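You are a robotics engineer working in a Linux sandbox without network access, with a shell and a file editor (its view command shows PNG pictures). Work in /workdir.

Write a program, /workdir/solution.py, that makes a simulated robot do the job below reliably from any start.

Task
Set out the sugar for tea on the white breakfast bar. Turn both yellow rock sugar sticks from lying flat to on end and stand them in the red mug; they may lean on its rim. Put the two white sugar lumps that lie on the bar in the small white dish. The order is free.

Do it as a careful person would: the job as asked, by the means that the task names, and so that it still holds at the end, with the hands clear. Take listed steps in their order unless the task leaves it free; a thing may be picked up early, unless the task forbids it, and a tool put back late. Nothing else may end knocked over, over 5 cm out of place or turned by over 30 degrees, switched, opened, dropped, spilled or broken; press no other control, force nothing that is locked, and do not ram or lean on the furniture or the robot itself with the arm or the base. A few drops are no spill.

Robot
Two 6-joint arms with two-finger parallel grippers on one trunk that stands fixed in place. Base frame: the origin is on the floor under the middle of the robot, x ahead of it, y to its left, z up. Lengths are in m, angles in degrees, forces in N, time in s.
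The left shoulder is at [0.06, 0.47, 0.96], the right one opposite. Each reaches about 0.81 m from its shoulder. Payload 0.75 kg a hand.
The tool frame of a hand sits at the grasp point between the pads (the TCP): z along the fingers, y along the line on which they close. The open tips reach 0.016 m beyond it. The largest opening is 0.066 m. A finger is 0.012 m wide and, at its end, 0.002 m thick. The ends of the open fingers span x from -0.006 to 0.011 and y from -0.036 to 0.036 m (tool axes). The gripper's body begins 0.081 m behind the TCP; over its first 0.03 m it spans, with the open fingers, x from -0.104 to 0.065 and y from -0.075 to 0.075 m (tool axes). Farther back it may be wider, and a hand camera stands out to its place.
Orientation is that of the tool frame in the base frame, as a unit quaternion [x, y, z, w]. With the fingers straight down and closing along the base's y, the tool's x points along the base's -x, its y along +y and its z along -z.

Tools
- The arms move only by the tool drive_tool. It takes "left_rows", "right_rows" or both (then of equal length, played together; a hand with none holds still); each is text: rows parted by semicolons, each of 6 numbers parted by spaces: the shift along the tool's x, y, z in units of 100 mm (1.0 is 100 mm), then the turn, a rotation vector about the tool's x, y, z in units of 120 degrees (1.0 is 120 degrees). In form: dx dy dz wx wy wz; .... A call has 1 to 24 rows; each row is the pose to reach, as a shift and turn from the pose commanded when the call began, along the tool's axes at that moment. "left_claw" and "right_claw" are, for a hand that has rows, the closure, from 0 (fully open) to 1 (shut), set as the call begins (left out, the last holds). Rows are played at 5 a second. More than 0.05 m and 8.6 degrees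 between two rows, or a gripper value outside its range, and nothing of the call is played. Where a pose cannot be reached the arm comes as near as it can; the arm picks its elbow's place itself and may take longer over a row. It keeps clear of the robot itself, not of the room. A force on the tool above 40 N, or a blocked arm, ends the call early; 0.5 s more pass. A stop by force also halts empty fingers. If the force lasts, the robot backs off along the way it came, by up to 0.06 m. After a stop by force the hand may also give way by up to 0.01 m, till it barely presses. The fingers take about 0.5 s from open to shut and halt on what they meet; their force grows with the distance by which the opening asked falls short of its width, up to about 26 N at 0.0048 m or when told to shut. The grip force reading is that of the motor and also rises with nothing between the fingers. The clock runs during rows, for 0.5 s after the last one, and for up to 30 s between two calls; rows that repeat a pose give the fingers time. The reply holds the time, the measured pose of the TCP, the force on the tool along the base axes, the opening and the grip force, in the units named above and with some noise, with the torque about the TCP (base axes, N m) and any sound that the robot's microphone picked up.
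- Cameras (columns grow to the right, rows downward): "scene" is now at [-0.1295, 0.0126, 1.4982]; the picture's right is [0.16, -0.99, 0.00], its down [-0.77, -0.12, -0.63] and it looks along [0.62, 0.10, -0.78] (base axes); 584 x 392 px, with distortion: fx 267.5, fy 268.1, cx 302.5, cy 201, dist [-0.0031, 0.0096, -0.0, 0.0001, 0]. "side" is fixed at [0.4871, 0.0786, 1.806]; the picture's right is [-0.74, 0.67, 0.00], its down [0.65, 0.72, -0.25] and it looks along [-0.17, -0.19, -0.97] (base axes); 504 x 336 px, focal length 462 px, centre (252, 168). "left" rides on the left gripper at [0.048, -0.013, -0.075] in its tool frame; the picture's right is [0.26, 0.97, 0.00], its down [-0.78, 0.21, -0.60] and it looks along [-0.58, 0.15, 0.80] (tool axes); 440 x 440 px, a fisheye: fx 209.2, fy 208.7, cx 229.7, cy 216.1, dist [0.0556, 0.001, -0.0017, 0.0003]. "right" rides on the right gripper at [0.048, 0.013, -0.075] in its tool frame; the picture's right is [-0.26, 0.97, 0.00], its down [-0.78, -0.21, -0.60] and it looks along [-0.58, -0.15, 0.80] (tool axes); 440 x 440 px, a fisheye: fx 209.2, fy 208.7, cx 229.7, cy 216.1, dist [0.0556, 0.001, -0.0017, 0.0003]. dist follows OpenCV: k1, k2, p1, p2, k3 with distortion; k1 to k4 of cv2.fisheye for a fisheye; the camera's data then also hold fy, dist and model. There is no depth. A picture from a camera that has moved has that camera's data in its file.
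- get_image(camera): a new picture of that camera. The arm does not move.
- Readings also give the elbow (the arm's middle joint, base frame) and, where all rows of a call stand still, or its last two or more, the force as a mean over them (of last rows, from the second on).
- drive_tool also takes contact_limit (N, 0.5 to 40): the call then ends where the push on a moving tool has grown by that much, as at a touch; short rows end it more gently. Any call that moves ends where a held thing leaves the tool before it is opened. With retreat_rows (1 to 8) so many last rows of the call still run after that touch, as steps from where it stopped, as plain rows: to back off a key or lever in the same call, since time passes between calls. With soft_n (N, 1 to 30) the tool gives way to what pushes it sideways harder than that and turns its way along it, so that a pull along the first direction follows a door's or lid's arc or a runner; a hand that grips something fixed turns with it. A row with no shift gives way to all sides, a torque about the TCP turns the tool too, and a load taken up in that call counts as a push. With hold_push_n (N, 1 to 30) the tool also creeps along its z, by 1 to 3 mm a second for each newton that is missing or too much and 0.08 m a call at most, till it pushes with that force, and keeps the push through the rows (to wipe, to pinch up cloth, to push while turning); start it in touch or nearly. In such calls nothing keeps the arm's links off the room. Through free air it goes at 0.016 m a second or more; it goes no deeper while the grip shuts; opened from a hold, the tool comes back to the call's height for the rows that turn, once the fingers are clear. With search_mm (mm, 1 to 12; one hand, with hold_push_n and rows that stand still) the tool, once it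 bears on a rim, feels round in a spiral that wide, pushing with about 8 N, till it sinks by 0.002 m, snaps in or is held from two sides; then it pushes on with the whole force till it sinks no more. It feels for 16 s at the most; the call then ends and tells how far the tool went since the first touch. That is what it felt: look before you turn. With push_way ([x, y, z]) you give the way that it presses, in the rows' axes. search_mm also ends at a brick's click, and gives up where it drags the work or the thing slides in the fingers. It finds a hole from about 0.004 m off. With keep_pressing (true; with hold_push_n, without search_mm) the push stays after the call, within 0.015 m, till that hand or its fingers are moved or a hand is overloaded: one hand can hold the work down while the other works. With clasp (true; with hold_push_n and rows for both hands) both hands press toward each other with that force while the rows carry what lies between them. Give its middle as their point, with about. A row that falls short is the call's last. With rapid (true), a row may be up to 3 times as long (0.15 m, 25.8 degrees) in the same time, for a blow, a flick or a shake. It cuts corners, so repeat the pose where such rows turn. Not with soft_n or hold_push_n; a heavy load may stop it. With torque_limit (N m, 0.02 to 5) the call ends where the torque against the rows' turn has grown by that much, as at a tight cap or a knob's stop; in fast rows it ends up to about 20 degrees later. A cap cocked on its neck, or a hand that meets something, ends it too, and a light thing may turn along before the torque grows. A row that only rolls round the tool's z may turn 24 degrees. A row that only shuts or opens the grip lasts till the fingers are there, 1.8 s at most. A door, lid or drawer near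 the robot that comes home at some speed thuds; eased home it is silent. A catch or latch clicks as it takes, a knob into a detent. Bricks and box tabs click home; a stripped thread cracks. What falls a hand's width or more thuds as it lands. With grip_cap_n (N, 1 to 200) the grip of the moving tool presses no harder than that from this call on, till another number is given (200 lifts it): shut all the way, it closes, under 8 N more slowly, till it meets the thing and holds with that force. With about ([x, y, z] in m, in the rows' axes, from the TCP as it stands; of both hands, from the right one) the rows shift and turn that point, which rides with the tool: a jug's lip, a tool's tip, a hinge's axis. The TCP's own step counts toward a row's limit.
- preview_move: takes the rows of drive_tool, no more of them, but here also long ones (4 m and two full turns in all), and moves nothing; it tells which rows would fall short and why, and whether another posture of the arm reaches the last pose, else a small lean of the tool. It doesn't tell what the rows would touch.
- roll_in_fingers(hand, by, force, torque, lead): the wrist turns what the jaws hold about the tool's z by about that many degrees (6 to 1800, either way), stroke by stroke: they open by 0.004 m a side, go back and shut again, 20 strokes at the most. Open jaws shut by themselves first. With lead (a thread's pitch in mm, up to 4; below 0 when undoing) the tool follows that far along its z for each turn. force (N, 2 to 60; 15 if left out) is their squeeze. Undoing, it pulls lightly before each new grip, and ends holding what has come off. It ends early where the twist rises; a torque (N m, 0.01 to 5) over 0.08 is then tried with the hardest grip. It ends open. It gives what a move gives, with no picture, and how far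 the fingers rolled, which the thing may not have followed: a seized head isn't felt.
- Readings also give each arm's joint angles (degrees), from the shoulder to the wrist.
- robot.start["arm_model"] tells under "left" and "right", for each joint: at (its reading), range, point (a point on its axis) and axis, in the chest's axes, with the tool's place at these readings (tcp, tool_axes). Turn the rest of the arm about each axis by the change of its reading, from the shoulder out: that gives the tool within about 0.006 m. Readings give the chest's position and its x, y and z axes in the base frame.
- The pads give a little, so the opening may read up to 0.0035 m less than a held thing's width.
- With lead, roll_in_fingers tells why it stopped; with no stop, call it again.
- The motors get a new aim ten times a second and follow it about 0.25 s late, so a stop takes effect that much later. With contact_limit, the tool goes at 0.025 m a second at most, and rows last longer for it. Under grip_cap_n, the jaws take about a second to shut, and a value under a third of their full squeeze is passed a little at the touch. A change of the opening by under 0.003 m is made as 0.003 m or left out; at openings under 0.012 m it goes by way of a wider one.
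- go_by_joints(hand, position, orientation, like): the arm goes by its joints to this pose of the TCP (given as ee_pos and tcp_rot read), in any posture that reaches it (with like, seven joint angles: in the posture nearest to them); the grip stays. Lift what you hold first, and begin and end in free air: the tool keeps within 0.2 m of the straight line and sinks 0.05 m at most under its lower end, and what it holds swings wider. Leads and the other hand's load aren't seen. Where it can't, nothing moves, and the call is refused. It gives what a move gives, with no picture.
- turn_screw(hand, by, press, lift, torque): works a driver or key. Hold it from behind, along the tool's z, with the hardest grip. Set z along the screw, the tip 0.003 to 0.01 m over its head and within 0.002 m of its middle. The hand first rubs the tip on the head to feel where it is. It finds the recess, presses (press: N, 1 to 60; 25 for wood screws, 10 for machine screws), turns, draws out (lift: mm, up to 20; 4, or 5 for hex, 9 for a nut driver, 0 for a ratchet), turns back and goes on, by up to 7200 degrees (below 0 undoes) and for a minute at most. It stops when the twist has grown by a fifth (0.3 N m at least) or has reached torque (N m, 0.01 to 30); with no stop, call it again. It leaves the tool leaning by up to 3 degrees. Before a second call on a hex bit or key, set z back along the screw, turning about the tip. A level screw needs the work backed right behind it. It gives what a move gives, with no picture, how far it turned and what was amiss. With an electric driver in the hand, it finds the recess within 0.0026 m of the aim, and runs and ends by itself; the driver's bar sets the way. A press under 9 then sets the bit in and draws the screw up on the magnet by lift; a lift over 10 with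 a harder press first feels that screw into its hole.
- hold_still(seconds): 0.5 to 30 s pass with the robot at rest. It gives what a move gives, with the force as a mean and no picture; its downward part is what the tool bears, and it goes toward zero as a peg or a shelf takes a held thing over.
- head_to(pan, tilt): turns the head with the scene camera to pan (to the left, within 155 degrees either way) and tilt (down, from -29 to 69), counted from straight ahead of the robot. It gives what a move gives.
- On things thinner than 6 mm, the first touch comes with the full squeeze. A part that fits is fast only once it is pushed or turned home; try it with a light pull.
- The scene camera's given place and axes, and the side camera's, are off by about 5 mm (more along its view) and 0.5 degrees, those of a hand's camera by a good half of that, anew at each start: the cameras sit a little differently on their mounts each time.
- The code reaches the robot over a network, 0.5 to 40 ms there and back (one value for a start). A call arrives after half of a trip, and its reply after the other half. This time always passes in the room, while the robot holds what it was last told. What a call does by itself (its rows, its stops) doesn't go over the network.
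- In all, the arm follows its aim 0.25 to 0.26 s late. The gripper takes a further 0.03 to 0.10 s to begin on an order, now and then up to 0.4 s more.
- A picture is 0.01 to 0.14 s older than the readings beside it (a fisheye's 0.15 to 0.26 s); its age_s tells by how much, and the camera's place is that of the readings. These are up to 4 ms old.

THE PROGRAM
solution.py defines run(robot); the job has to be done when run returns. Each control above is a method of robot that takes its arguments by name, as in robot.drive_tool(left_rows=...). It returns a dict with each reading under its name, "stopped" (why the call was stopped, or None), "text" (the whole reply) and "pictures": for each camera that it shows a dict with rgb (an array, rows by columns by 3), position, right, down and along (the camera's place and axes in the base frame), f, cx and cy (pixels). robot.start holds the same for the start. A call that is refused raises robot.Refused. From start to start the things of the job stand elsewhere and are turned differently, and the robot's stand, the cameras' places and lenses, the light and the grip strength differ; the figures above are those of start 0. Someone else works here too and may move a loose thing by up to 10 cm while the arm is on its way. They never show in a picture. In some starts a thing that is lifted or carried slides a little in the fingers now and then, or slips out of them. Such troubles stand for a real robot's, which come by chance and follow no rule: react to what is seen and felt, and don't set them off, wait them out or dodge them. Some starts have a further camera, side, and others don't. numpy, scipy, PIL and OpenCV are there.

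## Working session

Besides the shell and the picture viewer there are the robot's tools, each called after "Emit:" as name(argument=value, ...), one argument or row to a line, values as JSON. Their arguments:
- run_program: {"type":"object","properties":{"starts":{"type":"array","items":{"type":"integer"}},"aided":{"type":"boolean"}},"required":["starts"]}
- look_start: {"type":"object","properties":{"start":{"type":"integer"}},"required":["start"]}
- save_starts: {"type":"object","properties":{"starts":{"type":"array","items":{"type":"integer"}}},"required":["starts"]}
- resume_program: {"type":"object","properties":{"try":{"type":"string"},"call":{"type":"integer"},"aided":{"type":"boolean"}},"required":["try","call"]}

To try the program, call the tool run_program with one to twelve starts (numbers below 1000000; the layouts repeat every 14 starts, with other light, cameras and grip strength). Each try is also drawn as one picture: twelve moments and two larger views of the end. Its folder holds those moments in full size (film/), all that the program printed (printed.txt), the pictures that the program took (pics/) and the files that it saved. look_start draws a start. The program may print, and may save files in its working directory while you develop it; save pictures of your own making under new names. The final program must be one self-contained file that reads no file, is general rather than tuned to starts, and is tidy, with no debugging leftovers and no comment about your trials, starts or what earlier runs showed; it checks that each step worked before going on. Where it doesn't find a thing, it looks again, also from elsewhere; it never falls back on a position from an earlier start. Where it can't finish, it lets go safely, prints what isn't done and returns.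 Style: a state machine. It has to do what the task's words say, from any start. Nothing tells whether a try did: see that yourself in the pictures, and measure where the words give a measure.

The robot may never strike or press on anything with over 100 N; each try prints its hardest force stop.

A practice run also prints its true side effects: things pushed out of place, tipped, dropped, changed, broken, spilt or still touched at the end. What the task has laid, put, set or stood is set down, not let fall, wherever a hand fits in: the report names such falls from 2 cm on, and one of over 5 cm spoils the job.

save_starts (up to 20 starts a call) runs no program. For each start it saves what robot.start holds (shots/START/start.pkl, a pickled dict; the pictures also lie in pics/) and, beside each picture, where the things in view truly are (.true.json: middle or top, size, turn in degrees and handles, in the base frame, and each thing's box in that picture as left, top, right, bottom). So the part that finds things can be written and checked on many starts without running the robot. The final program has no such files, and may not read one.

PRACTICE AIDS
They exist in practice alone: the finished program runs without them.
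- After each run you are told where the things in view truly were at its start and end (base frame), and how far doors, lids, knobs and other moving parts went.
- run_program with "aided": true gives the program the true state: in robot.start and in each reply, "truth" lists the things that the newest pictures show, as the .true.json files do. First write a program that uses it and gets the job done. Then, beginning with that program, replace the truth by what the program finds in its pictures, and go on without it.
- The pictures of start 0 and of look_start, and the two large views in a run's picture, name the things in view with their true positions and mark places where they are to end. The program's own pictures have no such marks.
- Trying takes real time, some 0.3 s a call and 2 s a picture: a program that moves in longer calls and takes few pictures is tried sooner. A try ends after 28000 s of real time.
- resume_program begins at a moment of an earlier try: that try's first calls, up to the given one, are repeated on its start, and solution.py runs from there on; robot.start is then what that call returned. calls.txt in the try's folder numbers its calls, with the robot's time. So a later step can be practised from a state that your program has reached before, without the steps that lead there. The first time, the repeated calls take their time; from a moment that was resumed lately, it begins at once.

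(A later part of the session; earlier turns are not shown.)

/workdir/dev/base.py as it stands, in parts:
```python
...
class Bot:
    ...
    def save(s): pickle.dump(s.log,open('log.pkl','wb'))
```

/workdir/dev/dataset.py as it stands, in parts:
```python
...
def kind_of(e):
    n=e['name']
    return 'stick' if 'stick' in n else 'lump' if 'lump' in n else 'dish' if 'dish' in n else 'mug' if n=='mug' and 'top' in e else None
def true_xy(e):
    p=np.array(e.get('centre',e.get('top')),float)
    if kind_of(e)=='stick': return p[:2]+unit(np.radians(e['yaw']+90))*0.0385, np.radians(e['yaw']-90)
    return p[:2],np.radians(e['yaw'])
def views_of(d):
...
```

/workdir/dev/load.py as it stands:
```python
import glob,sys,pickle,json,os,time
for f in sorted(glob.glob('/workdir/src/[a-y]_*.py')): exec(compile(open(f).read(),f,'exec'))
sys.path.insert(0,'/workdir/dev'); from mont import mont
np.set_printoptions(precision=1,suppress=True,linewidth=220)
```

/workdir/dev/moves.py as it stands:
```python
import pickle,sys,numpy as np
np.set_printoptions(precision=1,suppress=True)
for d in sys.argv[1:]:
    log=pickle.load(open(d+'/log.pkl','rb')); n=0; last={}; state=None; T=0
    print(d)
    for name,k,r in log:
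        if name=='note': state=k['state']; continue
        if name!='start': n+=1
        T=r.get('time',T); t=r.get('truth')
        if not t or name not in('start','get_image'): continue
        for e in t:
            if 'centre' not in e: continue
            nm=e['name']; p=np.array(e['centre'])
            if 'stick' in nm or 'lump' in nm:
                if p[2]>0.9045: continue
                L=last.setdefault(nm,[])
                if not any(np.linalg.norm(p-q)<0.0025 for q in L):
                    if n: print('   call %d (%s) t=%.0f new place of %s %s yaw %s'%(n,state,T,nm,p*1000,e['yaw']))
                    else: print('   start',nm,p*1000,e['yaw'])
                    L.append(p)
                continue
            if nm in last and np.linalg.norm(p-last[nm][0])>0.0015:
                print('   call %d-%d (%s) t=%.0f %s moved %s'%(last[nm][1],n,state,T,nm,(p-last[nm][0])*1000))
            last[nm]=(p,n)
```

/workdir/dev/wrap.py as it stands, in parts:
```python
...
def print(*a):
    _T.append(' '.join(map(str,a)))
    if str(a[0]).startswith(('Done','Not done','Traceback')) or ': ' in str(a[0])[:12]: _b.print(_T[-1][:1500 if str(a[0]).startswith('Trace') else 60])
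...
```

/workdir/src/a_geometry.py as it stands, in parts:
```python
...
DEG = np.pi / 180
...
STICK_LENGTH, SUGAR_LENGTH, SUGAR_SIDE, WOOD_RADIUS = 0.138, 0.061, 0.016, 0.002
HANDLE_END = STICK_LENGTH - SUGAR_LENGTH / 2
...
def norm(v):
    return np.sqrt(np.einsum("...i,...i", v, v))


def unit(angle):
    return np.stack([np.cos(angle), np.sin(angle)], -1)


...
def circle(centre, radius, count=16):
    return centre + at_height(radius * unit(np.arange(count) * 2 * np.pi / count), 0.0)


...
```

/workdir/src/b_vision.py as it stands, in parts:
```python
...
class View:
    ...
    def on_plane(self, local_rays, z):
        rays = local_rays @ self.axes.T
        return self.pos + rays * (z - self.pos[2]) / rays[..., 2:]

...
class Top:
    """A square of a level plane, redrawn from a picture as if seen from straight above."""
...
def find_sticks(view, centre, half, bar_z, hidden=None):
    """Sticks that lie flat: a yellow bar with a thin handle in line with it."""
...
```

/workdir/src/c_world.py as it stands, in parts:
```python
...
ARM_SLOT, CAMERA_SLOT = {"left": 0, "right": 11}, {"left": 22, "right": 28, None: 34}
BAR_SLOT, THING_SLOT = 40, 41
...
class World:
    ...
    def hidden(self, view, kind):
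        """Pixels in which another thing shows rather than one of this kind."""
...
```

Emit:
run_program(
  starts=[1,211,220,219,222,212,213],
  aided=true,
)

```text
start 1: the program ran to its end; ended at 411 s after 192 calls; force stops 0; side effects: none; picture: runs/018_start1/film.png
truly, at the start (base frame, m): rock sugar stick middle [0.497, -0.132, 0.903], turned -88.0 degrees; mug top [0.675, -0.133, 0.901], turned -105.0 degrees; rock sugar stick middle [0.504, -0.022, 0.903], turned 94.0 degrees; sugar lump middle [0.453, 0.141, 0.902], turned 79.0 degrees; ground walnut dish middle [0.697, 0.087, 0.911], turned -6.0 degrees; sugar lump middle [0.475, 0.06, 0.902], turned 172.0 degrees; mug middle [0.67, -0.151, 0.938], turned -105.0 degrees
truly, at the end (base frame, m): rock sugar stick middle [0.669, -0.129, 0.97], turned 94.0 degrees; mug top [0.676, -0.139, 0.901], turned -115.0 degrees; rock sugar stick middle [0.67, -0.156, 0.97], turned 134.0 degrees; sugar lump middle [0.69, 0.091, 0.907], turned 64.0 degrees; ground walnut dish middle [0.697, 0.087, 0.911], turned -6.0 degrees; sugar lump middle [0.712, 0.079, 0.906], turned 149.0 degrees
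Done: both sticks stand in the mug and both lumps lie in the

start 211: the program ran to its end; ended at 489 s after 228 calls; force stops 0; side effects: none; picture: runs/018_start211/film.png
truly, at the start (base frame, m): rock sugar stick middle [0.497, -0.132, 0.903], turned -88.0 degrees; mug top [0.675, -0.133, 0.901], turned -105.0 degrees; rock sugar stick middle [0.504, -0.022, 0.903], turned 94.0 degrees; sugar lump middle [0.453, 0.141, 0.902], turned 79.0 degrees; ground walnut dish middle [0.697, 0.087, 0.911], turned -6.0 degrees; sugar lump middle [0.475, 0.06, 0.902], turned 172.0 degrees; mug middle [0.67, -0.151, 0.938], turned -105.0 degrees
truly, at the end (base frame, m): rock sugar stick middle [0.683, -0.124, 0.97], turned 105.0 degrees; mug top [0.675, -0.133, 0.901], turned -105.0 degrees; rock sugar stick middle [0.663, -0.149, 0.97], turned 132.0 degrees; sugar lump middle [0.714, 0.076, 0.906], turned 61.0 degrees; ground walnut dish middle [0.697, 0.087, 0.911], turned -6.0 degrees; sugar lump middle [0.698, 0.086, 0.906], turned 150.0 degrees
Done: both sticks stand in the mug and both lumps lie in the

start 220: the program ran to its end; ended at 367 s after 179 calls; force stops 0; side effects: none; picture: runs/018_start220/film.png
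truly, at the start (base frame, m): rock sugar stick middle [0.439, -0.16, 0.903], turned -90.0 degrees; mug top [0.517, -0.256, 0.901], turned 145.0 degrees; rock sugar stick middle [0.455, -0.107, 0.903], turned 69.0 degrees; sugar lump middle [0.511, -0.048, 0.902], turned 72.0 degrees; ground walnut dish middle [0.615, -0.063, 0.911], turned 89.0 degrees; sugar lump middle [0.477, 0.134, 0.902], turned 8.0 degrees; mug middle [0.502, -0.245, 0.938], turned 145.0 degrees
truly, at the end (base frame, m): rock sugar stick middle [0.531, -0.257, 0.97], turned 146.0 degrees; mug top [0.517, -0.256, 0.901], turned 145.0 degrees; rock sugar stick middle [0.499, -0.262, 0.97], turned 65.0 degrees; sugar lump middle [0.627, -0.054, 0.906], turned 33.0 degrees; ground walnut dish middle [0.615, -0.063, 0.911], turned 89.0 degrees; sugar lump middle [0.608, -0.069, 0.906], turned 38.0 degrees; mug middle [0.502, -0.245, 0.938], turned 145.0 degrees
Done: both sticks stand in the mug and both lumps lie in the

start 219: the program ran to its end; ended at 711 s after 341 calls; force stops 3, the hardest at 48 N; side effects: none; picture: runs/018_start219/film.png
truly, at the start (base frame, m): rock sugar stick middle [0.512, -0.275, 0.903], turned -95.0 degrees; mug top [0.709, -0.117, 0.901], turned 59.0 degrees; rock sugar stick middle [0.458, -0.18, 0.903], turned 85.0 degrees; sugar lump middle [0.38, 0.028, 0.902], turned 39.0 degrees; ground walnut dish middle [0.55, 0.101, 0.911], turned -110.0 degrees; sugar lump middle [0.463, 0.185, 0.902], turned -142.0 degrees
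truly, at the end (base frame, m): rock sugar stick middle [0.687, -0.117, 0.97], turned 102.0 degrees; mug top [0.708, -0.117, 0.901], turned 59.0 degrees; rock sugar stick middle [0.723, -0.122, 0.97], turned 127.0 degrees; sugar lump middle [0.565, 0.091, 0.906], turned 66.0 degrees; ground walnut dish middle [0.55, 0.101, 0.911], turned -110.0 degrees; sugar lump middle [0.544, 0.106, 0.906], turned -128.0 degrees
grasp: something is in the way
grasp: something is in the way
grasp: something is in the way
grasp: something is in the way
grasp: something is in the way
grasp: something is in the way
grasp: something is in the way
grasp: stopped in row 1 (right hand): the force on the tool 
grasp: something is in the way
grasp: stopped in row 2 (right hand): the force on the tool 
grasp: stopped in row 1 (right hand): the force on the tool 
Done: both sticks stand in the mug and both lumps lie in the

start 222: the program ran to its end; ended at 309 s after 157 calls; force stops 0; side effects: none; picture: runs/018_start222/film.png
truly, at the start (base frame, m): rock sugar stick middle [0.444, -0.046, 0.903], turned -95.0 degrees; mug top [0.638, -0.012, 0.901], turned -60.0 degrees; rock sugar stick middle [0.41, 0.068, 0.903], turned -54.0 degrees; sugar lump middle [0.5, 0.15, 0.902], turned -64.0 degrees; ground walnut dish middle [0.587, 0.127, 0.911], turned -93.0 degrees; sugar lump middle [0.382, 0.175, 0.902], turned -106.0 degrees; mug middle [0.647, -0.028, 0.938], turned -60.0 degrees
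truly, at the end (base frame, m): rock sugar stick middle [0.625, -0.009, 0.97], turned 143.0 degrees; mug top [0.638, -0.012, 0.901], turned -60.0 degrees; rock sugar stick middle [0.65, -0.015, 0.97], turned 35.0 degrees; sugar lump middle [0.601, 0.118, 0.906], turned -32.0 degrees; ground walnut dish middle [0.587, 0.126, 0.911], turned -93.0 degrees; sugar lump middle [0.581, 0.132, 0.906], turned -123.0 degrees
Done: both sticks stand in the mug and both lumps lie in the

start 212: the program ran to its end; ended at 331 s after 160 calls; force stops 0; side effects: none; picture: runs/018_start212/film.png
truly, at the start (base frame, m): rock sugar stick middle [0.484, -0.156, 0.903], turned 171.0 degrees; mug top [0.622, -0.146, 0.901], turned -100.0 degrees; rock sugar stick middle [0.38, -0.104, 0.903], turned -106.0 degrees; sugar lump middle [0.528, -0.14, 0.902], turned -124.0 degrees; ground walnut dish middle [0.583, 0.048, 0.911], turned -134.0 degrees; sugar lump middle [0.39, 0.115, 0.902], turned 122.0 degrees; mug middle [0.619, -0.164, 0.938], turned -100.0 degrees
truly, at the end (base frame, m): rock sugar stick middle [0.604, -0.139, 0.97], turned 71.0 degrees; mug top [0.622, -0.146, 0.901], turned -101.0 degrees; rock sugar stick middle [0.633, -0.151, 0.97], turned 136.0 degrees; sugar lump middle [0.59, 0.062, 0.906], turned -45.0 degrees; ground walnut dish middle [0.583, 0.048, 0.911], turned -134.0 degrees; sugar lump middle [0.596, 0.037, 0.906], turned 142.0 degrees
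Done: both sticks stand in the mug and both lumps lie in the

start 213: the program ran to its end; ended at 349 s after 176 calls; force stops 0; side effects: none; picture: runs/018_start213/film.png
truly, at the start (base frame, m): rock sugar stick middle [0.483, -0.229, 0.903], turned 159.0 degrees; mug top [0.594, -0.219, 0.901], turned 78.0 degrees; rock sugar stick middle [0.39, -0.193, 0.903], turned 8.0 degrees; sugar lump middle [0.439, 0.073, 0.902], turned -174.0 degrees; ground walnut dish middle [0.573, 0.048, 0.911], turned 101.0 degrees; sugar lump middle [0.46, 0.005, 0.902], turned -82.0 degrees; mug middle [0.598, -0.201, 0.938], turned 78.0 degrees
truly, at the end (base frame, m): rock sugar stick middle [0.579, -0.219, 0.97], turned 145.0 degrees; mug top [0.594, -0.219, 0.901], turned 78.0 degrees; rock sugar stick middle [0.604, -0.222, 0.97], turned 83.0 degrees; sugar lump middle [0.565, 0.052, 0.906], turned -122.0 degrees; ground walnut dish middle [0.573, 0.048, 0.911], turned 101.0 degrees; sugar lump middle [0.584, 0.039, 0.906], turned -37.0 degrees
Done: both sticks stand in the mug and both lumps lie in the
```

```bash
cd /workdir && cat runs/018_start219/trace.txt | cut -c1-200
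```

```text
 5 surv h mdllss 1.1 [('mug', [706, -123]), ('dish', [544, 94]), ('lump', [375, 22]), ('lump', [457, 179]), ('stick', [419, -183]), ('stick', [548, -286])]
 plan 2 ('left', 0.6, True) 1.3s
[5 t=8] inspect left 2
 7 insp l -d---- 5.7 
 9 insp l -dll-- 8.4 
 11 gras l --l--- 1.2 
 15 down c0.6  tilt 10 left [0.  0.6 0.3] lag [0 0 0] side 1
 20 gras l --H--- 0.0 
 23 carr l -dH--- 0.5 
 26 set_ l -?H--- 0.0 
 29 down c0.7  tilt 30 left [-0.3 -0.   0.1] lag [1 0 0] side 1
[32 t=56] confirm left 2
 34 conf l -dH--- 0.1 
   holds [[15, -10]]
 plan 3 ('left', 1.0, True) 0.6s
[36 t=63] inspect left 3
 38 insp l -dHl-- 0.5 
 40 gras l -?Hl-- 0.3 
 46 down c1.0  tilt 0 left [-0.9  0.  -0.8] lag [-1 -1  1] side 1
 51 gras l --HH-- 0.0 
 54 carr l -dHH-- 0.6 
 57 set_ l -dHH-- 0.2 
 63 down c1.3  tilt 20 left [0.1 0.2 1.3] lag [ 2  1 -1] side 1
[66 t=107] confirm left 3
 68 conf l -dHH-- 0.1 
   holds [[14, -10], [-6, 5]]
 plan 4 ('right', 2.5, True) 1.6s
[70 t=114] inspect right 4
 72 insp r m-HH-- 0.9 
 74 insp r --HHss 1.3 
 76 gras r --HHs- 0.0 [('stick', [383, -236])]
[76 t=132] inspect right 4
 78 insp r --HHss 14.4 
 80 gras r --HHss 8.8 
grasp: something is in the way
[85 t=156] recover right 4
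 plan 5 ('right', 7.2, False) 4.6s
 plan 4 ('right', 7.9, False) 4.7s
[88 t=161] inspect right 5
 90 insp r --HH-s 1.6 
 92 gras r --HH-s 0.5 
grasp: something is in the way
[97 t=192] recover right 5
 plan 5 ('right', 7.8, False) 4.6s
 plan 4 ('right', 7.7, False) 4.3s
[100 t=198] inspect right 5
 102 insp r --HH-s 0.3 
 104 gras r --HH-- 0.0 
grasp: something is in the way
[109 t=227] recover right 5
 plan 4 ('right', 8.0, False) 4.4s
 plan 5 ('right', 7.8, False) 4.5s
[112 t=232] inspect right 5
 114 insp r --HH-s 0.1 
 116 gras r --HH-- 0.0 
grasp: something is in the way
[121 t=262] recover right 5
 plan 4 ('right', 7.7, False) 3.3s
 plan 5 ('right', 7.8, False) 4.0s
[124 t=267] inspect right 4
 126 insp r --HHss 0.7 
 128 gras r --HHs- 3.6 
grasp: something is in the way
[133 t=294] recover right 4
 plan 4 ('right', 8.0, False) 2.7s
 plan 5 ('right', 7.6, False) 2.9s
[136 t=299] inspect right 5
 138 insp r --HH-s 0.1 
 140 gras r --HH-- 0.0 
grasp: something is in the way
[145 t=325] recover right 5
 plan 4 ('right', 7.3, False) 3.3s
 plan 5 ('right', 8.3, False) 4.5s
[148 t=330] inspect right 4
 150 insp r --HHss 0.4 
 152 gras r --HHss 0.8 
grasp: something is in the way
[157 t=357] recover right 4
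 plan 4 ('right', 8.7, False) 4.9s
 plan 5 ('right', 8.0, False) 3.4s
[160 t=362] inspect right 5
 162 insp r --HH-s 1.6 
 164 gras r --HH-- 0.0 
 171 down c7.3 RELAY tilt 5 left [0.2 0.7 5.7] lag [-1  1  5] side 2
   !! call 173 drive_tool STOPPED stopped in row 1 (right hand): the force on the tool passed its limit at 44 N (the readings are from after the stop); the commanded pose is now the measured one | 
grasp: stopped in row 1 (right hand): the force on the tool passed its limit at 44 N (the readings are from after the stop); the commanded pose is now the measured one
[174 t=392] recover right 5
 plan 4 ('right', 8.3, False) 2.0s
 plan 5 ('right', 8.1, False) 2.7s
[177 t=397] inspect right 4
 179 insp r --HHss 0.8 
 181 gras r --HHss 0.6 
grasp: something is in the way
[186 t=419] recover right 4
 plan 4 ('right', 8.0, False) 2.9s
 plan 5 ('right', 8.1, False) 2.6s
[189 t=424] inspect right 4
 191 insp r --HHss 0.6 
 193 gras r --HHs? 0.7 
   !! call 200 drive_tool STOPPED stopped in row 2 (right hand): the force on the tool passed its limit at 48 N (the readings are from after the stop); the commanded pose is now the measured one | 
grasp: stopped in row 2 (right hand): the force on the tool passed its limit at 48 N (the readings are from after the stop); the commanded pose is now the measured one
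[201 t=450] recover right 4
 plan 5 ('right', 7.9, False) 2.8s
 plan 4 ('right', 8.1, False) 2.9s
[204 t=455] inspect right 5
 206 insp r --HH-s 0.2 
 208 gras r --HH-s 0.5 
 215 down c7.6 RELAY tilt 10 left [-0.3  1.2  2.2] lag [2 0 2] side 1
 220 gras r --HH-H 0.0 
 223 set_ r --HH-H 0.0 
 230 down c7.4 RELAY tilt 10 left [0.8 1.2 2.1] lag [ 1  1 -1  2] side 2
 plan 5 ('right', 3.2, True) 1.8s
 plan 4 ('right', 2.8, True) 1.5s
[235 t=511] inspect right 5
 238 insp r --HHss 1.6 
 240 gras r --HH-s 1.3 
 247 down c3.1  tilt 15 left [0.3 0.8 4.2] lag [6 2 4] side 1
   !! call 249 drive_tool STOPPED stopped in row 1 (right hand): the force on the tool passed its limit at 40 N (the readings are from after the stop); the commanded pose is now the measured one | 
grasp: stopped in row 1 (right hand): the force on the tool passed its limit at 40 N (the readings are from after the stop); the commanded pose is now the measured one
[250 t=540] recover right 5
 plan 4 ('right', 2.9, True) 1.6s
 plan 5 ('right', 3.4, True) 2.3s
[253 t=546] inspect right 4
 255 insp r --HHs- 0.7 
 257 gras r --HHs- 0.4 
 264 down c3.2  tilt 25 left [-0.2  1.   4.1] lag [0 0 4] side 1
   refit [ 4.2  0.  -2.2] 3
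 269 gras r --HHH- 0.0 
 272 carr r m-HHH- 1.2 
   holds []
 275 set_ r --HHH- 0.0 
 283 down c3.0  tilt 73 left [-0.4 -0.8 -0.6] lag [-3  3  2  1 -1  0  1 -1] side 3
[287 t=607] confirm right 4
 289 conf r m-HHH- 1.7 
   holds [[21, -3, 13, -5]]
 plan 5 ('right', 3.9, True) 3.4s
[292 t=618] inspect right 5
 295 insp r m-HHHs 0.6 
 297 gras r --HHHs 0.9 
 304 down c3.2  tilt 15 left [0.5 1.5 4.3] lag [1 1 4] side 2
   refit [2. 0. 4.] -2
 309 gras r --HHHH 0.0 
   refit [-1.   0.   3.2] -2
 313 carr r m-HHHH 0.8 
   holds [[21, -3, 13, -5]]
 317 set_ r --HHHH 0.0 
 328 down c2.6  tilt 71 left [-0.4  0.6 -3.2] lag [-1  0  3  5  5  0  0  1] side 2
[332 t=691] confirm right 5
 334 conf r m-HHHH 0.8 
   holds [[24, -3, 8, -7], [-18, 0, -26, -2]]
[337 t=702] review  5
[337 t=702] confirm left 
 339 conf l -dHHHH 0.1 
   holds [[14, -10], [-6, 6]]
Done: both sticks stand in the mug and both lumps lie in the dish.
t 711.3
```

```bash
cd /workdir && cat runs/018_start1/trace.txt | cut -c1-200; python3 dev/moves.py runs/018_start1 runs/018_start219
```

```text
 5 surv h mdllss 1.9 [('mug', [672, -145]), ('dish', [696, 77]), ('lump', [452, 134]), ('lump', [474, 52]), ('stick', [466, -34]), ('stick', [534, -141])]
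 plan 2 ('left', 9.8, True) 4.2s
 plan 3 ('left', 9.8, True) 4.5s
 plan 4 ('right', 8.7, False) 3.6s
 plan 5 ('right', 1.6, True) 2.0s
[5 t=9] inspect right 5
 7 insp r m----- 3.9 
 10 insp r -dll-s 5.1 
 12 gras r ---l-s 0.9 
 19 down c1.7  tilt 25 left [-1.1  0.4 -1.5] lag [0 0 0] side 2
 24 gras r ---l-H 0.2 
 28 carr r m----H 1.4 
   holds []
 31 set_ r -----H 0.0 
 42 down c1.7  tilt 65 left [-0.6  0.3 -2.3] lag [ 1 -2  2  1 -1  1 -3 -1] side 1
[46 t=104] confirm right 5
 48 conf r m----H 0.4 
   holds [[-6, 9, -6, 9]]
 plan 2 ('left', 7.0, True) 1.3s
 plan 3 ('left', 7.0, True) 1.2s
 plan 4 ('right', 11.7, False) 4.9s
[51 t=114] inspect left 3
 53 insp l -d---H 7.2 
 55 insp l --llsH 2.1 
 57 gras l --llsH 0.8 
 64 down c8.8  tilt 20 left [-0.2  0.4 -0.9] lag [2 1 1] side 1
 69 gras l --lHsH 0.3 
 72 carr l -d-H-H 0.7 
 76 set_ l ---H-H 0.0 
 79 down c8.6  tilt 55 left [ 0.3  0.3 -0.1] lag [1 1 0] side 1
[82 t=182] confirm left 3
 85 conf l -d-H-H 0.3 
   holds [[14, -9]]
 plan 2 ('left', 9.8, True) 5.9s
 plan 4 ('right', 11.7, False) 4.9s
[88 t=196] inspect left 2
 90 insp l --lH-H 0.4 
 92 gras l --lH-H 0.3 
 96 down c9.8  tilt 10 left [ 0.5 -0.5 -0.1] lag [0 1 0] side 1
 101 gras l --HH-H 0.0 
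 104 carr l -dHH-H 0.4 
 107 set_ l --HH-H 0.0 
 109 down c9.8  tilt 55 left [0.1 0.8 0.3] lag [3 0] side 1
[112 t=254] confirm left 2
 114 conf l -dHH-H 0.4 
   holds [[14, -9], [-6, 4]]
 plan 4 ('right', 11.6, False) 4.0s
[117 t=265] inspect right 4
 119 insp r --HHsH 1.0 
 121 gras r --HHsH 0.8 
 125 down c11.6 RELAY tilt 25 left [0.3 0.9 0.5] lag [0 0 0] side 2
   refit [-2.6  0.   1.5] 3
 130 gras r --HHHH 0.0 
 133 set_ r --HHHH 0.0 
 139 down c9.8 RELAY tilt 28 left [-0.6  0.6 -0.3] lag [0 1 1 0] side 2
 plan 4 ('right', 4.3, True) 4.1s
[144 t=318] inspect right 4
 146 insp r --HHsH 0.4 
 148 gras r --HHsH 0.5 
 152 down c4.3  tilt 30 left [-0.5  0.7 -0.8] lag [ 0  0 -1] side 1
 157 gras r --HHHH 0.0 
   refit [-2.6  0.  -1.5] 0
 161 carr r m-HHHH 0.6 
   holds [[6, 18, -23, 1]]
 164 set_ r -dHHHH 0.6 [('dish', [695, 76])]
 167 carr r m-HHHH 0.5 
   holds [[-6, 9, -6, 9]]
 170 set_ r m-HHHH 2.2 
   holds []
 178 down c5.0  tilt 60 left [-0.5 -0.2 -1. ] lag [ 1 -1  2  1  2  2  1 -1] side 3
[182 t=389] confirm right 4
 184 conf r m-HHHH 1.6 
   holds [[-9, 9, -1, 9], [0, -18, -7, -22]]
[187 t=399] review  4
[187 t=399] confirm left 
 189 conf l -dHHHH 0.2 
   holds [[15, -9], [-6, 4]]
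Done: both sticks stand in the mug and both lumps lie in the dish.
t 410.8
runs/018_start1
   start rock sugar stick [ 497. -132.  903.] -88.0
   start rock sugar stick [504. -22. 903.] 94.0
   start sugar lump [453. 141. 902.] 79.0
   start sugar lump [475.  60. 902.] 172.0
   call 144 (set_down) t=318 new place of rock sugar stick [ 419. -146.  903.] yaw 30.0
   call 170-179 (set_down) t=386 mug moved [-2. -5.  0.]
runs/018_start219
   start rock sugar stick [ 512. -275.  903.] -95.0
   start rock sugar stick [ 458. -180.  903.] 85.0
   start sugar lump [380.  28. 902.] 39.0
   start sugar lump [463. 185. 902.] -142.0
   call 76 (inspect) t=132 new place of rock sugar stick [ 415. -253.  903.] yaw 83.0
   call 177 (grasp) t=397 new place of rock sugar stick [ 514. -281.  903.] yaw -100.0
   call 231 (set_down) t=503 new place of rock sugar stick [ 534. -214.  903.] yaw -130.0
   call 317-329 (set_down) t=687 mug moved [-2.  0.  0.]
```

```bash
cd /workdir && cat dev/t_replay.py; cat dev/pics.py; V=1 OMP_NUM_THREADS=1 python3 dev/t_replay.py x runs/018_start219 | cut -c1-220 | head -70
```

```text
sys_argv=__import__('sys').argv
src=open('/workdir/dev/dataset.py').read().split("if __name__")[0]; exec(src)
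exec(os.environ.get('SET',''))
G=[];P=[];mv=0
for d in sys.argv[2:]:
    N=None; before=None
    for W,v,k,nxt,truth,way,arms in views_of(d):
        if N is None: N=World(W.models); prev=[t.place for t in N.things]
        if N.outline is None and v.hand is None: N.set_camera(v,N.x); N.outline=find_bar(v,WORK_CENTRE,WORK_HALF+0.1,N.bar_z)
        # follow the job's own changes of place
        for t,o,was in zip(N.things,W.things,prev):
            if o.place!=was and t.kind not in RINGS and (o.place in('hand','home') or was=='hand'):
                if o.place=='hand':
                    c=[u for u in N.placed(t.kind)]; u=min(c,key=lambda u:norm(N.xy(u)-W.xy(o)),default=None)
                    if u: u.place='hand'; held=u
                elif o.place=='home': held.place,held.rest='home',o.rest
                else: held.place='lost'
        prev=[t.place for t in W.things]
        h=k['hand']
        if h: a=arms[h]; pos,ax=N.tool(h,a.read,N.x)
        if k['hold'] and v.hand and v.opening>0.0005:
            kind='lump' if k['piece']<4 else 'stick'; hp,ha,w=k['hold']; mid=pos+ax@(hp+ha[:,0]*(0.0385 if kind=='stick' else 0))
            c=[np.array(e['centre']) for e in truth if kind_of(e)==kind]; err=min(c,key=lambda p:norm(p-mid))-mid if c else None
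            ves=[true_xy(e)[0] for e in truth if kind_of(e)==('mug' if kind=='stick' else 'dish')]
            if ves: lastves=ves[0]
            if k['state']=='grasp' and before is not None and err is not None:
                rel=err-np.r_[before,0.895-N.bar_z]; G.append((rel@ax[:,1]*1000,rel[2]*1000)); before=None
            if k['state']=='set_down' and err is not None and nxt['things'][k['piece']][0]=='home':
                t=N.mug if kind=='stick' else N.dish
                if d.endswith('011_start3') and k['n']==132: err=np.array([0.5715,-0.226,mid[2]+0.895-N.bar_z])-mid; lastves=np.array([0.594,-0.219])
                rel=(err-np.r_[lastves-N.xy(t),0.895-N.bar_z])*1000; P.append(rel)
                if os.environ.get('V'): print(d[-7:],k['n'],kind,'put err',rel)
        if k['hold'] and k['state']!='carry': continue
        if k['hold']:
            N.set_camera(v,N.x); v.held=v.silhouette(carried(pos,ax,carried(*k['hold'][:2],SUGAR_BOX['lump' if k['piece']<4 else 'stick']*[1.1,1.3,1.3])),2)
        was=[t.place for t in N.things]; old=[N.xy(t) for t in N.things]
        seen,moved=N.observe(v)
        if os.environ.get("BAD") and k["n"]==7: N.x=nxt["x"].copy()
        if os.environ.get("BAD"): print(k["n"],v.hand,len(seen),len(moved),N.x[11:17]/DEG,N.x[17:20]*1000,N.xy(N.mug)*1000,N.xy(N.dish)*1000)
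        for t in moved:
            i=N.things.index(t); T=[true_xy(e)[0] for e in truth if kind_of(e)==t.kind]
            if was[i]=='bar' or not any(norm(N.xy(t)-p)<0.02 for p in T):
                mv+=1
                if os.environ.get('V'): print(d[-7:],k['n'],v.hand,'moved',t.kind,was[i],(N.xy(t)-old[i])*1000,'' if any(norm(N.xy(t)-p)<0.02 for p in T) else 'FALSE')
        if k['state']=='grasp' and not k['hold']:
            o=W.things[k['piece']]; u=min(N.placed(o.kind),key=lambda u:norm(N.xy(u)-W.xy(o)),default=None)
            T=[true_xy(e)[0] for e in truth if kind_of(e)==o.kind]
            before=min(T,key=lambda p:norm(p-N.xy(u)))-N.xy(u) if u and T else None
    if os.environ.get('V'): print(d,'bar %.1f'%(N.bar_z*1000-895),'radii',N.x[THING_SLOT+np.array([2,5])]*1000)
G=np.array(G);P=np.array(P)
print('grasp y,z mean',G.mean(0),'rms',np.sqrt((G**2).mean(0)),'max',np.abs(G).max(0),'| put mean',P.mean(0),'rms',np.sqrt((P**2).mean(0)),'max',np.abs(P).max(0),'moved',mv)
# usage: pics.py run n1 n2 ... : hand pictures by the trace's call number, with the planned fingertips and map drawn in
src=open('/workdir/dev/dataset.py').read().split("if __name__")[0]; exec(src)
from PIL import Image
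want=list(map(int,sys.argv[2:])); ims=[]
for W,v,k,nxt,truth,way,arms in views_of(sys.argv[1]):
    if k["n"]-(1 if v.hand and k["hold"] and k["n"] not in want else 0)*-1 not in want or not v.hand: continue
    W.x=nxt['x'].copy(); W.set_camera(v,W.x); im=v.raw.copy()
    if not v.hand: im=cv2.resize(im,(440,295)); im=np.vstack([im,np.zeros((145,440,3),np.uint8)])
    else:
        def dots(P,c):
            for p in v.project(P): cv2.circle(im,tuple(np.round(p*8).astype(int).tolist()),8,c,-1,cv2.LINE_AA,3)
        if not os.environ.get('RAW'):
          for t in W.placed(): dots(W.marks(t),(0,200,0))
          for t in W.placed(place='home'): dots(W.stick_points(t) if t.kind=='stick' else W.middle(t)[None],(0,0,255))
          if k['hold']: dots(carried(*k['pose'],carried(*(nxt['hold'] or k['hold'])[:2],SUGAR_BOX['lump' if k['piece']<4 else 'stick'])),(0,200,255))
    cv2.putText(im,'%d %s'%(k['n'],k['state']),(4,14),0,0.5,(0,255,0),1,cv2.LINE_AA); ims.append(im)
c=min(3,len(ims)); ims+=[ims[0]*0]*(-len(ims)%c)
Image.fromarray(np.vstack([np.hstack(ims[i:i+c]) for i in range(0,len(ims),c)])).save('/tmp/m.png')
tart219 30 lump put err [ 2.3 -1.2  1.3]
tart219 64 lump put err [ 0.5 -0.5  1.8]
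tart219 76 right moved stick bar [-35.8 -58.8] 
tart219 285 stick put err [-4.  -5.2  3.5]
tart219 330 stick put err [-6.6 -2.7  3. ]
runs/018_start219 bar -2.3 radii [-0.6  0.2]
grasp y,z mean [ 1.8 -1.2] rms [3.  2.3] max [4.8 3.5] | put mean [-2.  -2.4  2.4] rms [4.  3.  2.6] max [6.6 5.2 3.5] moved 1
```

```bash
cd /workdir && OMP_NUM_THREADS=1 python3 dev/pics.py runs/018_start219 72 74 76 78 80 90
```

```text
(no output)
```

View /tmp/m.png

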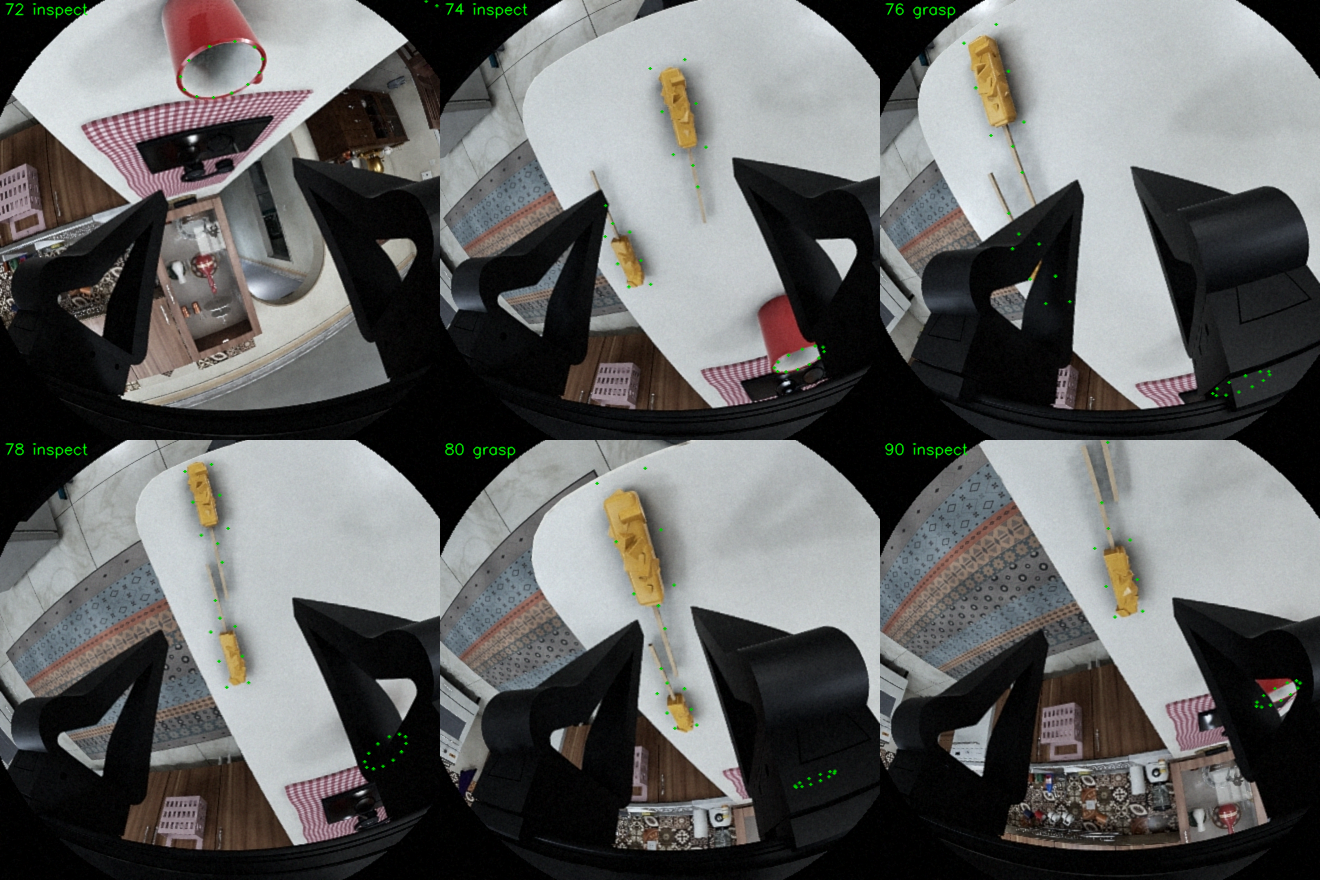

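```bash
cd /workdir && cat dev/dataset.py; cat dev/steps.py
```

```text
exec(open('/workdir/dev/load.py').read())
def kind_of(e):
    n=e['name']
    return 'stick' if 'stick' in n else 'lump' if 'lump' in n else 'dish' if 'dish' in n else 'mug' if n=='mug' and 'top' in e else None
def true_xy(e):
    p=np.array(e.get('centre',e.get('top')),float)
    if kind_of(e)=='stick': return p[:2]+unit(np.radians(e['yaw']+90))*0.0385, np.radians(e['yaw']-90)
    return p[:2],np.radians(e['yaw'])
def views_of(d):
    log=pickle.load(open(d+'/log.pkl','rb')); start=log[0][2]
    W=World({h:Chain(start['arm_model'][h],start['chest position']) for h in HANDS})
    class R: pass
    R.start=start
    arms={h:Arm(R,W,h) for h in HANDS}; way={h:np.zeros(6) for h in HANDS}
    notes=[i for i,e in enumerate(log) if e[0]=='note']
    for i in notes:
        o=log[i][1]['x']
        if len(o)==63:
            def conv(h,own):
                c=W.models[h]; q=log[i][1].get('q')
                return np.r_[own[:6]+own[10:16],np.zeros(5)]
            log[i][1]['x']=np.r_[conv('left',o[:16]),conv('right',o[19:35]),o[16:19]@arms['left'].mount[1],0,0,0,o[35:38]@arms['right'].mount[1],0,0,0,o[38:]]
    for i,(name,k,r) in enumerate(log):
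        if name=='note':
            cam=log[i-1][1]['camera']; pic=log[i-1][2]['pictures'][cam]
            later=[j for j in notes if j>i]
            a=arms.get(cam)
            v=View(pic,cam,a.read,a.read_pose,a.opening) if a else View(pic)
            for t,(pl,rest) in zip(W.things,k['things']): t.place,t.rest=pl,rest
            W.x=k['x'].copy(); W.set_camera(v,W.x); k['T']=log[i-1][2].get('truth')
            yield W,v,k,(log[later[0]][1] if later else k),log[i-1][2].get('truth'),(way[cam].copy() if a else None),arms
        elif name not in('start','get_image'):
            for h,a in arms.items():
                old=a.read; a.take(r); way[h]=np.where(np.abs(a.read-old)>0.5*DEG,np.sign(a.read-old),way[h])
if __name__=='__main__':
  out=[]
  for d in sys.argv[2:]:
    for W,v,k,nxt,truth,way,arms in views_of(d):
        if v.hand is None: continue
        W.x=nxt['x'].copy(); W.set_camera(v,W.x)
        if k['hold']:
            kind='lump' if k['piece']<4 else 'stick'
            v.held=v.silhouette(carried(*k['pose'],carried(*k['hold'][:2],SUGAR_BOX[kind]*[1.1,1.3,1.3])),2)
        S=[]
        for e in truth:
            kind=kind_of(e)
            if not kind or (kind in('stick','lump') and (e['centre'][2]>0.9035)): continue
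            xy,yaw=true_xy(e)
            if kind in('stick','lump') and k['hold'] and norm(xy-(k['pose'][0]+k['pose'][1]@k['hold'][0])[:2])<0.02: continue
            if not v.resolves(kind,at_height(xy,W.bar_z+LEVELS[kind])): continue
            f=[s for s in W.detect(v,kind,xy,0.02) if norm(s.xy-xy)<0.018]
            if f: S.append((kind,xy,yaw,f[0]))
        cam=locate_camera(v,*v.mount,v.opening) if v.opening>0.064 else None
        out.append(dict(run=d,n=k['n'],hand=v.hand,q=v.posture,way=way,mount=v.mount,cam=cam,chain=W.models[v.hand].__dict__,S=[(a,b,c,s.__dict__) for a,b,c,s in S],held=k['hold'] is not None))
    print(d,len(out),sum(len(o['S']) for o in out),flush=True)
  pickle.dump(out,open(sys.argv[1],'wb'))
# usage: steps.py run first last : readings, true pose and modelled clearance call by call
exec(open('/workdir/dev/load.py').read())
d=sys.argv[1]; a0,a1=int(sys.argv[2]),int(sys.argv[3])
log=pickle.load(open(d+'/log.pkl','rb')); start=log[0][2]
W=World({h:Chain(start['arm_model'][h],start['chest position']) for h in HANDS})
class R: pass
R.start=start
arms={h:Arm(R,W,h) for h in HANDS}; n=0; note=None
for name,k,r in log:
    if name=='note':
        note=k; W.x=k['x'].copy()
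        for t,(pl,rest) in zip(W.things,k['things']): t.place,t.rest=pl,rest
        continue
    if name=='start': continue
    n+=1
    if name=='get_image': continue
    for a in arms.values(): a.take(r)
    if a0<=n<=a1:
        h=note['hand']; a=arms[h]; pl=Planner(W,a); pos,ax=a.pose
        balls=hand_balls(a.opening); P=carried(pos,ax,balls[:,:3]); gaps={t.kind+str(i):round(float((pl.distance_to(t,P)-balls[:,3]).min()*1000),1) for i,t in enumerate(W.things) if t in W.obstacles()}
        rows=k.get(h+'_rows','').split(';')
        print(n,'t%.1f'%r['time'],'tip',(pos+ax@FINGERTIPS)*1000,'row',(ax@np.array(rows[-1].split()[:3],float))*100 if rows[0] else name,'F',r[h+'_contact_force'],'open %.1f'%(a.opening*1000),'q',a.read/DEG,{k:g for k,g in gaps.items() if g<15})
```

```bash
cd /workdir && cat > dev/t_sight.py <<'EOF'
# usage: t_sight.py run n1 n2 ... : stick sightings drawn on a top view
src=open('/workdir/dev/dataset.py').read().split("if __name__")[0]; exec(src)
from PIL import Image
np.set_printoptions(precision=1,suppress=True,linewidth=200)
want=list(map(int,sys.argv[2:])); ims=[]
for W,v,k,nxt,truth,way,arms in views_of(sys.argv[1]):
    if k['n'] not in want or not v.hand: continue
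    T=[true_xy(e) for e in truth if kind_of(e)=='stick']
    c=np.mean([t[0] for t in T],0)
    found=find_sticks(v,c,0.15,W.bar_z,W.hidden(v,'stick'))
    z=W.bar_z+SUGAR_SIDE/2
    top=Top(v,c,0.16,0.0005,z); im=np.clip(top.rgb*200,0,255).astype(np.uint8).copy()
    def dots(P,col,r=2):
        for p in np.atleast_2d(P): cv2.circle(im,tuple(np.round((p[:2]-top.origin)/top.step*8).astype(int).tolist()),r*8,col,-1,cv2.LINE_AA,3)
    for s in found:
        dots(v.on_plane(s.outline,z),(0,0,255),1); dots(s.xy,(0,0,255),3)
        if s.end is not None: dots(v.on_plane(s.end,z),(255,0,0),3)
        print(k['n'],'seen',s.xy*1000,'yaw %.1f score %.2f sure %s'%(s.yaw/DEG,s.score,s.sure),'end',None if s.end is None else round(float(norm(v.on_plane(s.end,z)[:2]-s.xy))*1000,1),len(s.outline))
    for xy,yaw in T:
        dots(xy+np.outer([0,0.03,HANDLE_END],unit(yaw)),(0,200,0)); print('   true',xy*1000,'%.1f'%(yaw/DEG))
    a=ARM_SLOT[v.hand]
    print('   before',k['x'][a:a+6]/DEG,k['x'][a+6:a+9]*1000,'bar %.1f'%(k['x'][BAR_SLOT]*1000)); print('   after ',nxt['x'][a:a+6]/DEG,nxt['x'][a+6:a+9]*1000,'bar %.1f'%(nxt['x'][BAR_SLOT]*1000))
    cv2.putText(im,'%d %s'%(k['n'],k['state']),(4,14),0,0.5,(0,255,0),1,cv2.LINE_AA); ims.append(im)
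c=min(2,len(ims)); ims+=[ims[0]*0]*(-len(ims)%c)
Image.fromarray(np.vstack([np.hstack(ims[i:i+c]) for i in range(0,len(ims),c)])).save('/tmp/m.png')
EOF
OMP_NUM_THREADS=1 python3 dev/t_sight.py runs/018_start219 74 76 78 80
```

```text
74 seen [ 551.9 -281.2] yaw 173.6 score 0.46 sure True end None 11
74 seen [ 421.3 -177.8] yaw 354.1 score 0.97 sure True end 108.0 21
   true [ 550.4 -278.4] -185.0
   true [ 419.6 -176.6] -5.0
   before [-0.9  0.1  0.   2.4 -0.7  3.9] [-1.  -0.7 -0.2] bar 894.7
   after  [-0.9  0.   0.1  2.8 -0.5  4.1] [-0.9 -2.   0.3] bar 894.5
76 seen [ 383.3 -237.1] yaw 354.0 score 0.86 sure True end None 18
   true [ 550.4 -278.4] -185.0
   true [ 376.8 -248.3] -7.0
   before [-0.9  0.   0.1  2.8 -0.5  4.1] [-0.9 -2.   0.3] bar 894.5
   after  [-0.9  0.   0.1  2.8 -0.5  4. ] [-0.9 -2.   0.3] bar 894.5
78 seen [ 551.2 -280.3] yaw 173.1 score 0.71 sure True end 108.5 18
78 seen [ 374.8 -248.8] yaw 349.8 score 0.66 sure True end 101.0 19
   true [ 550.4 -278.4] -185.0
   true [ 376.8 -248.3] -7.0
   before [-0.9  0.   0.1  2.8 -0.5  4. ] [-0.9 -2.   0.3] bar 894.5
   after  [-1.6  0.1  1.1  6.6  0.2  3.2] [  5.6 -10.2  10.3] bar 892.7
80 seen [ 540.8 -288.1] yaw 174.3 score 0.89 sure True end 104.5 20
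80 seen [ 371.8 -256.2] yaw 352.1 score 0.75 sure True end None 21
   true [ 550.4 -278.4] -185.0
   true [ 376.8 -248.3] -7.0
   before [-1.6  0.1  1.1  6.6  0.2  3.2] [  5.6 -10.2  10.3] bar 892.7
   after  [-1.7  0.1 -1.2  4.4  2.8  2.1] [ 3.3 -1.5  5.8] bar 892.6
```

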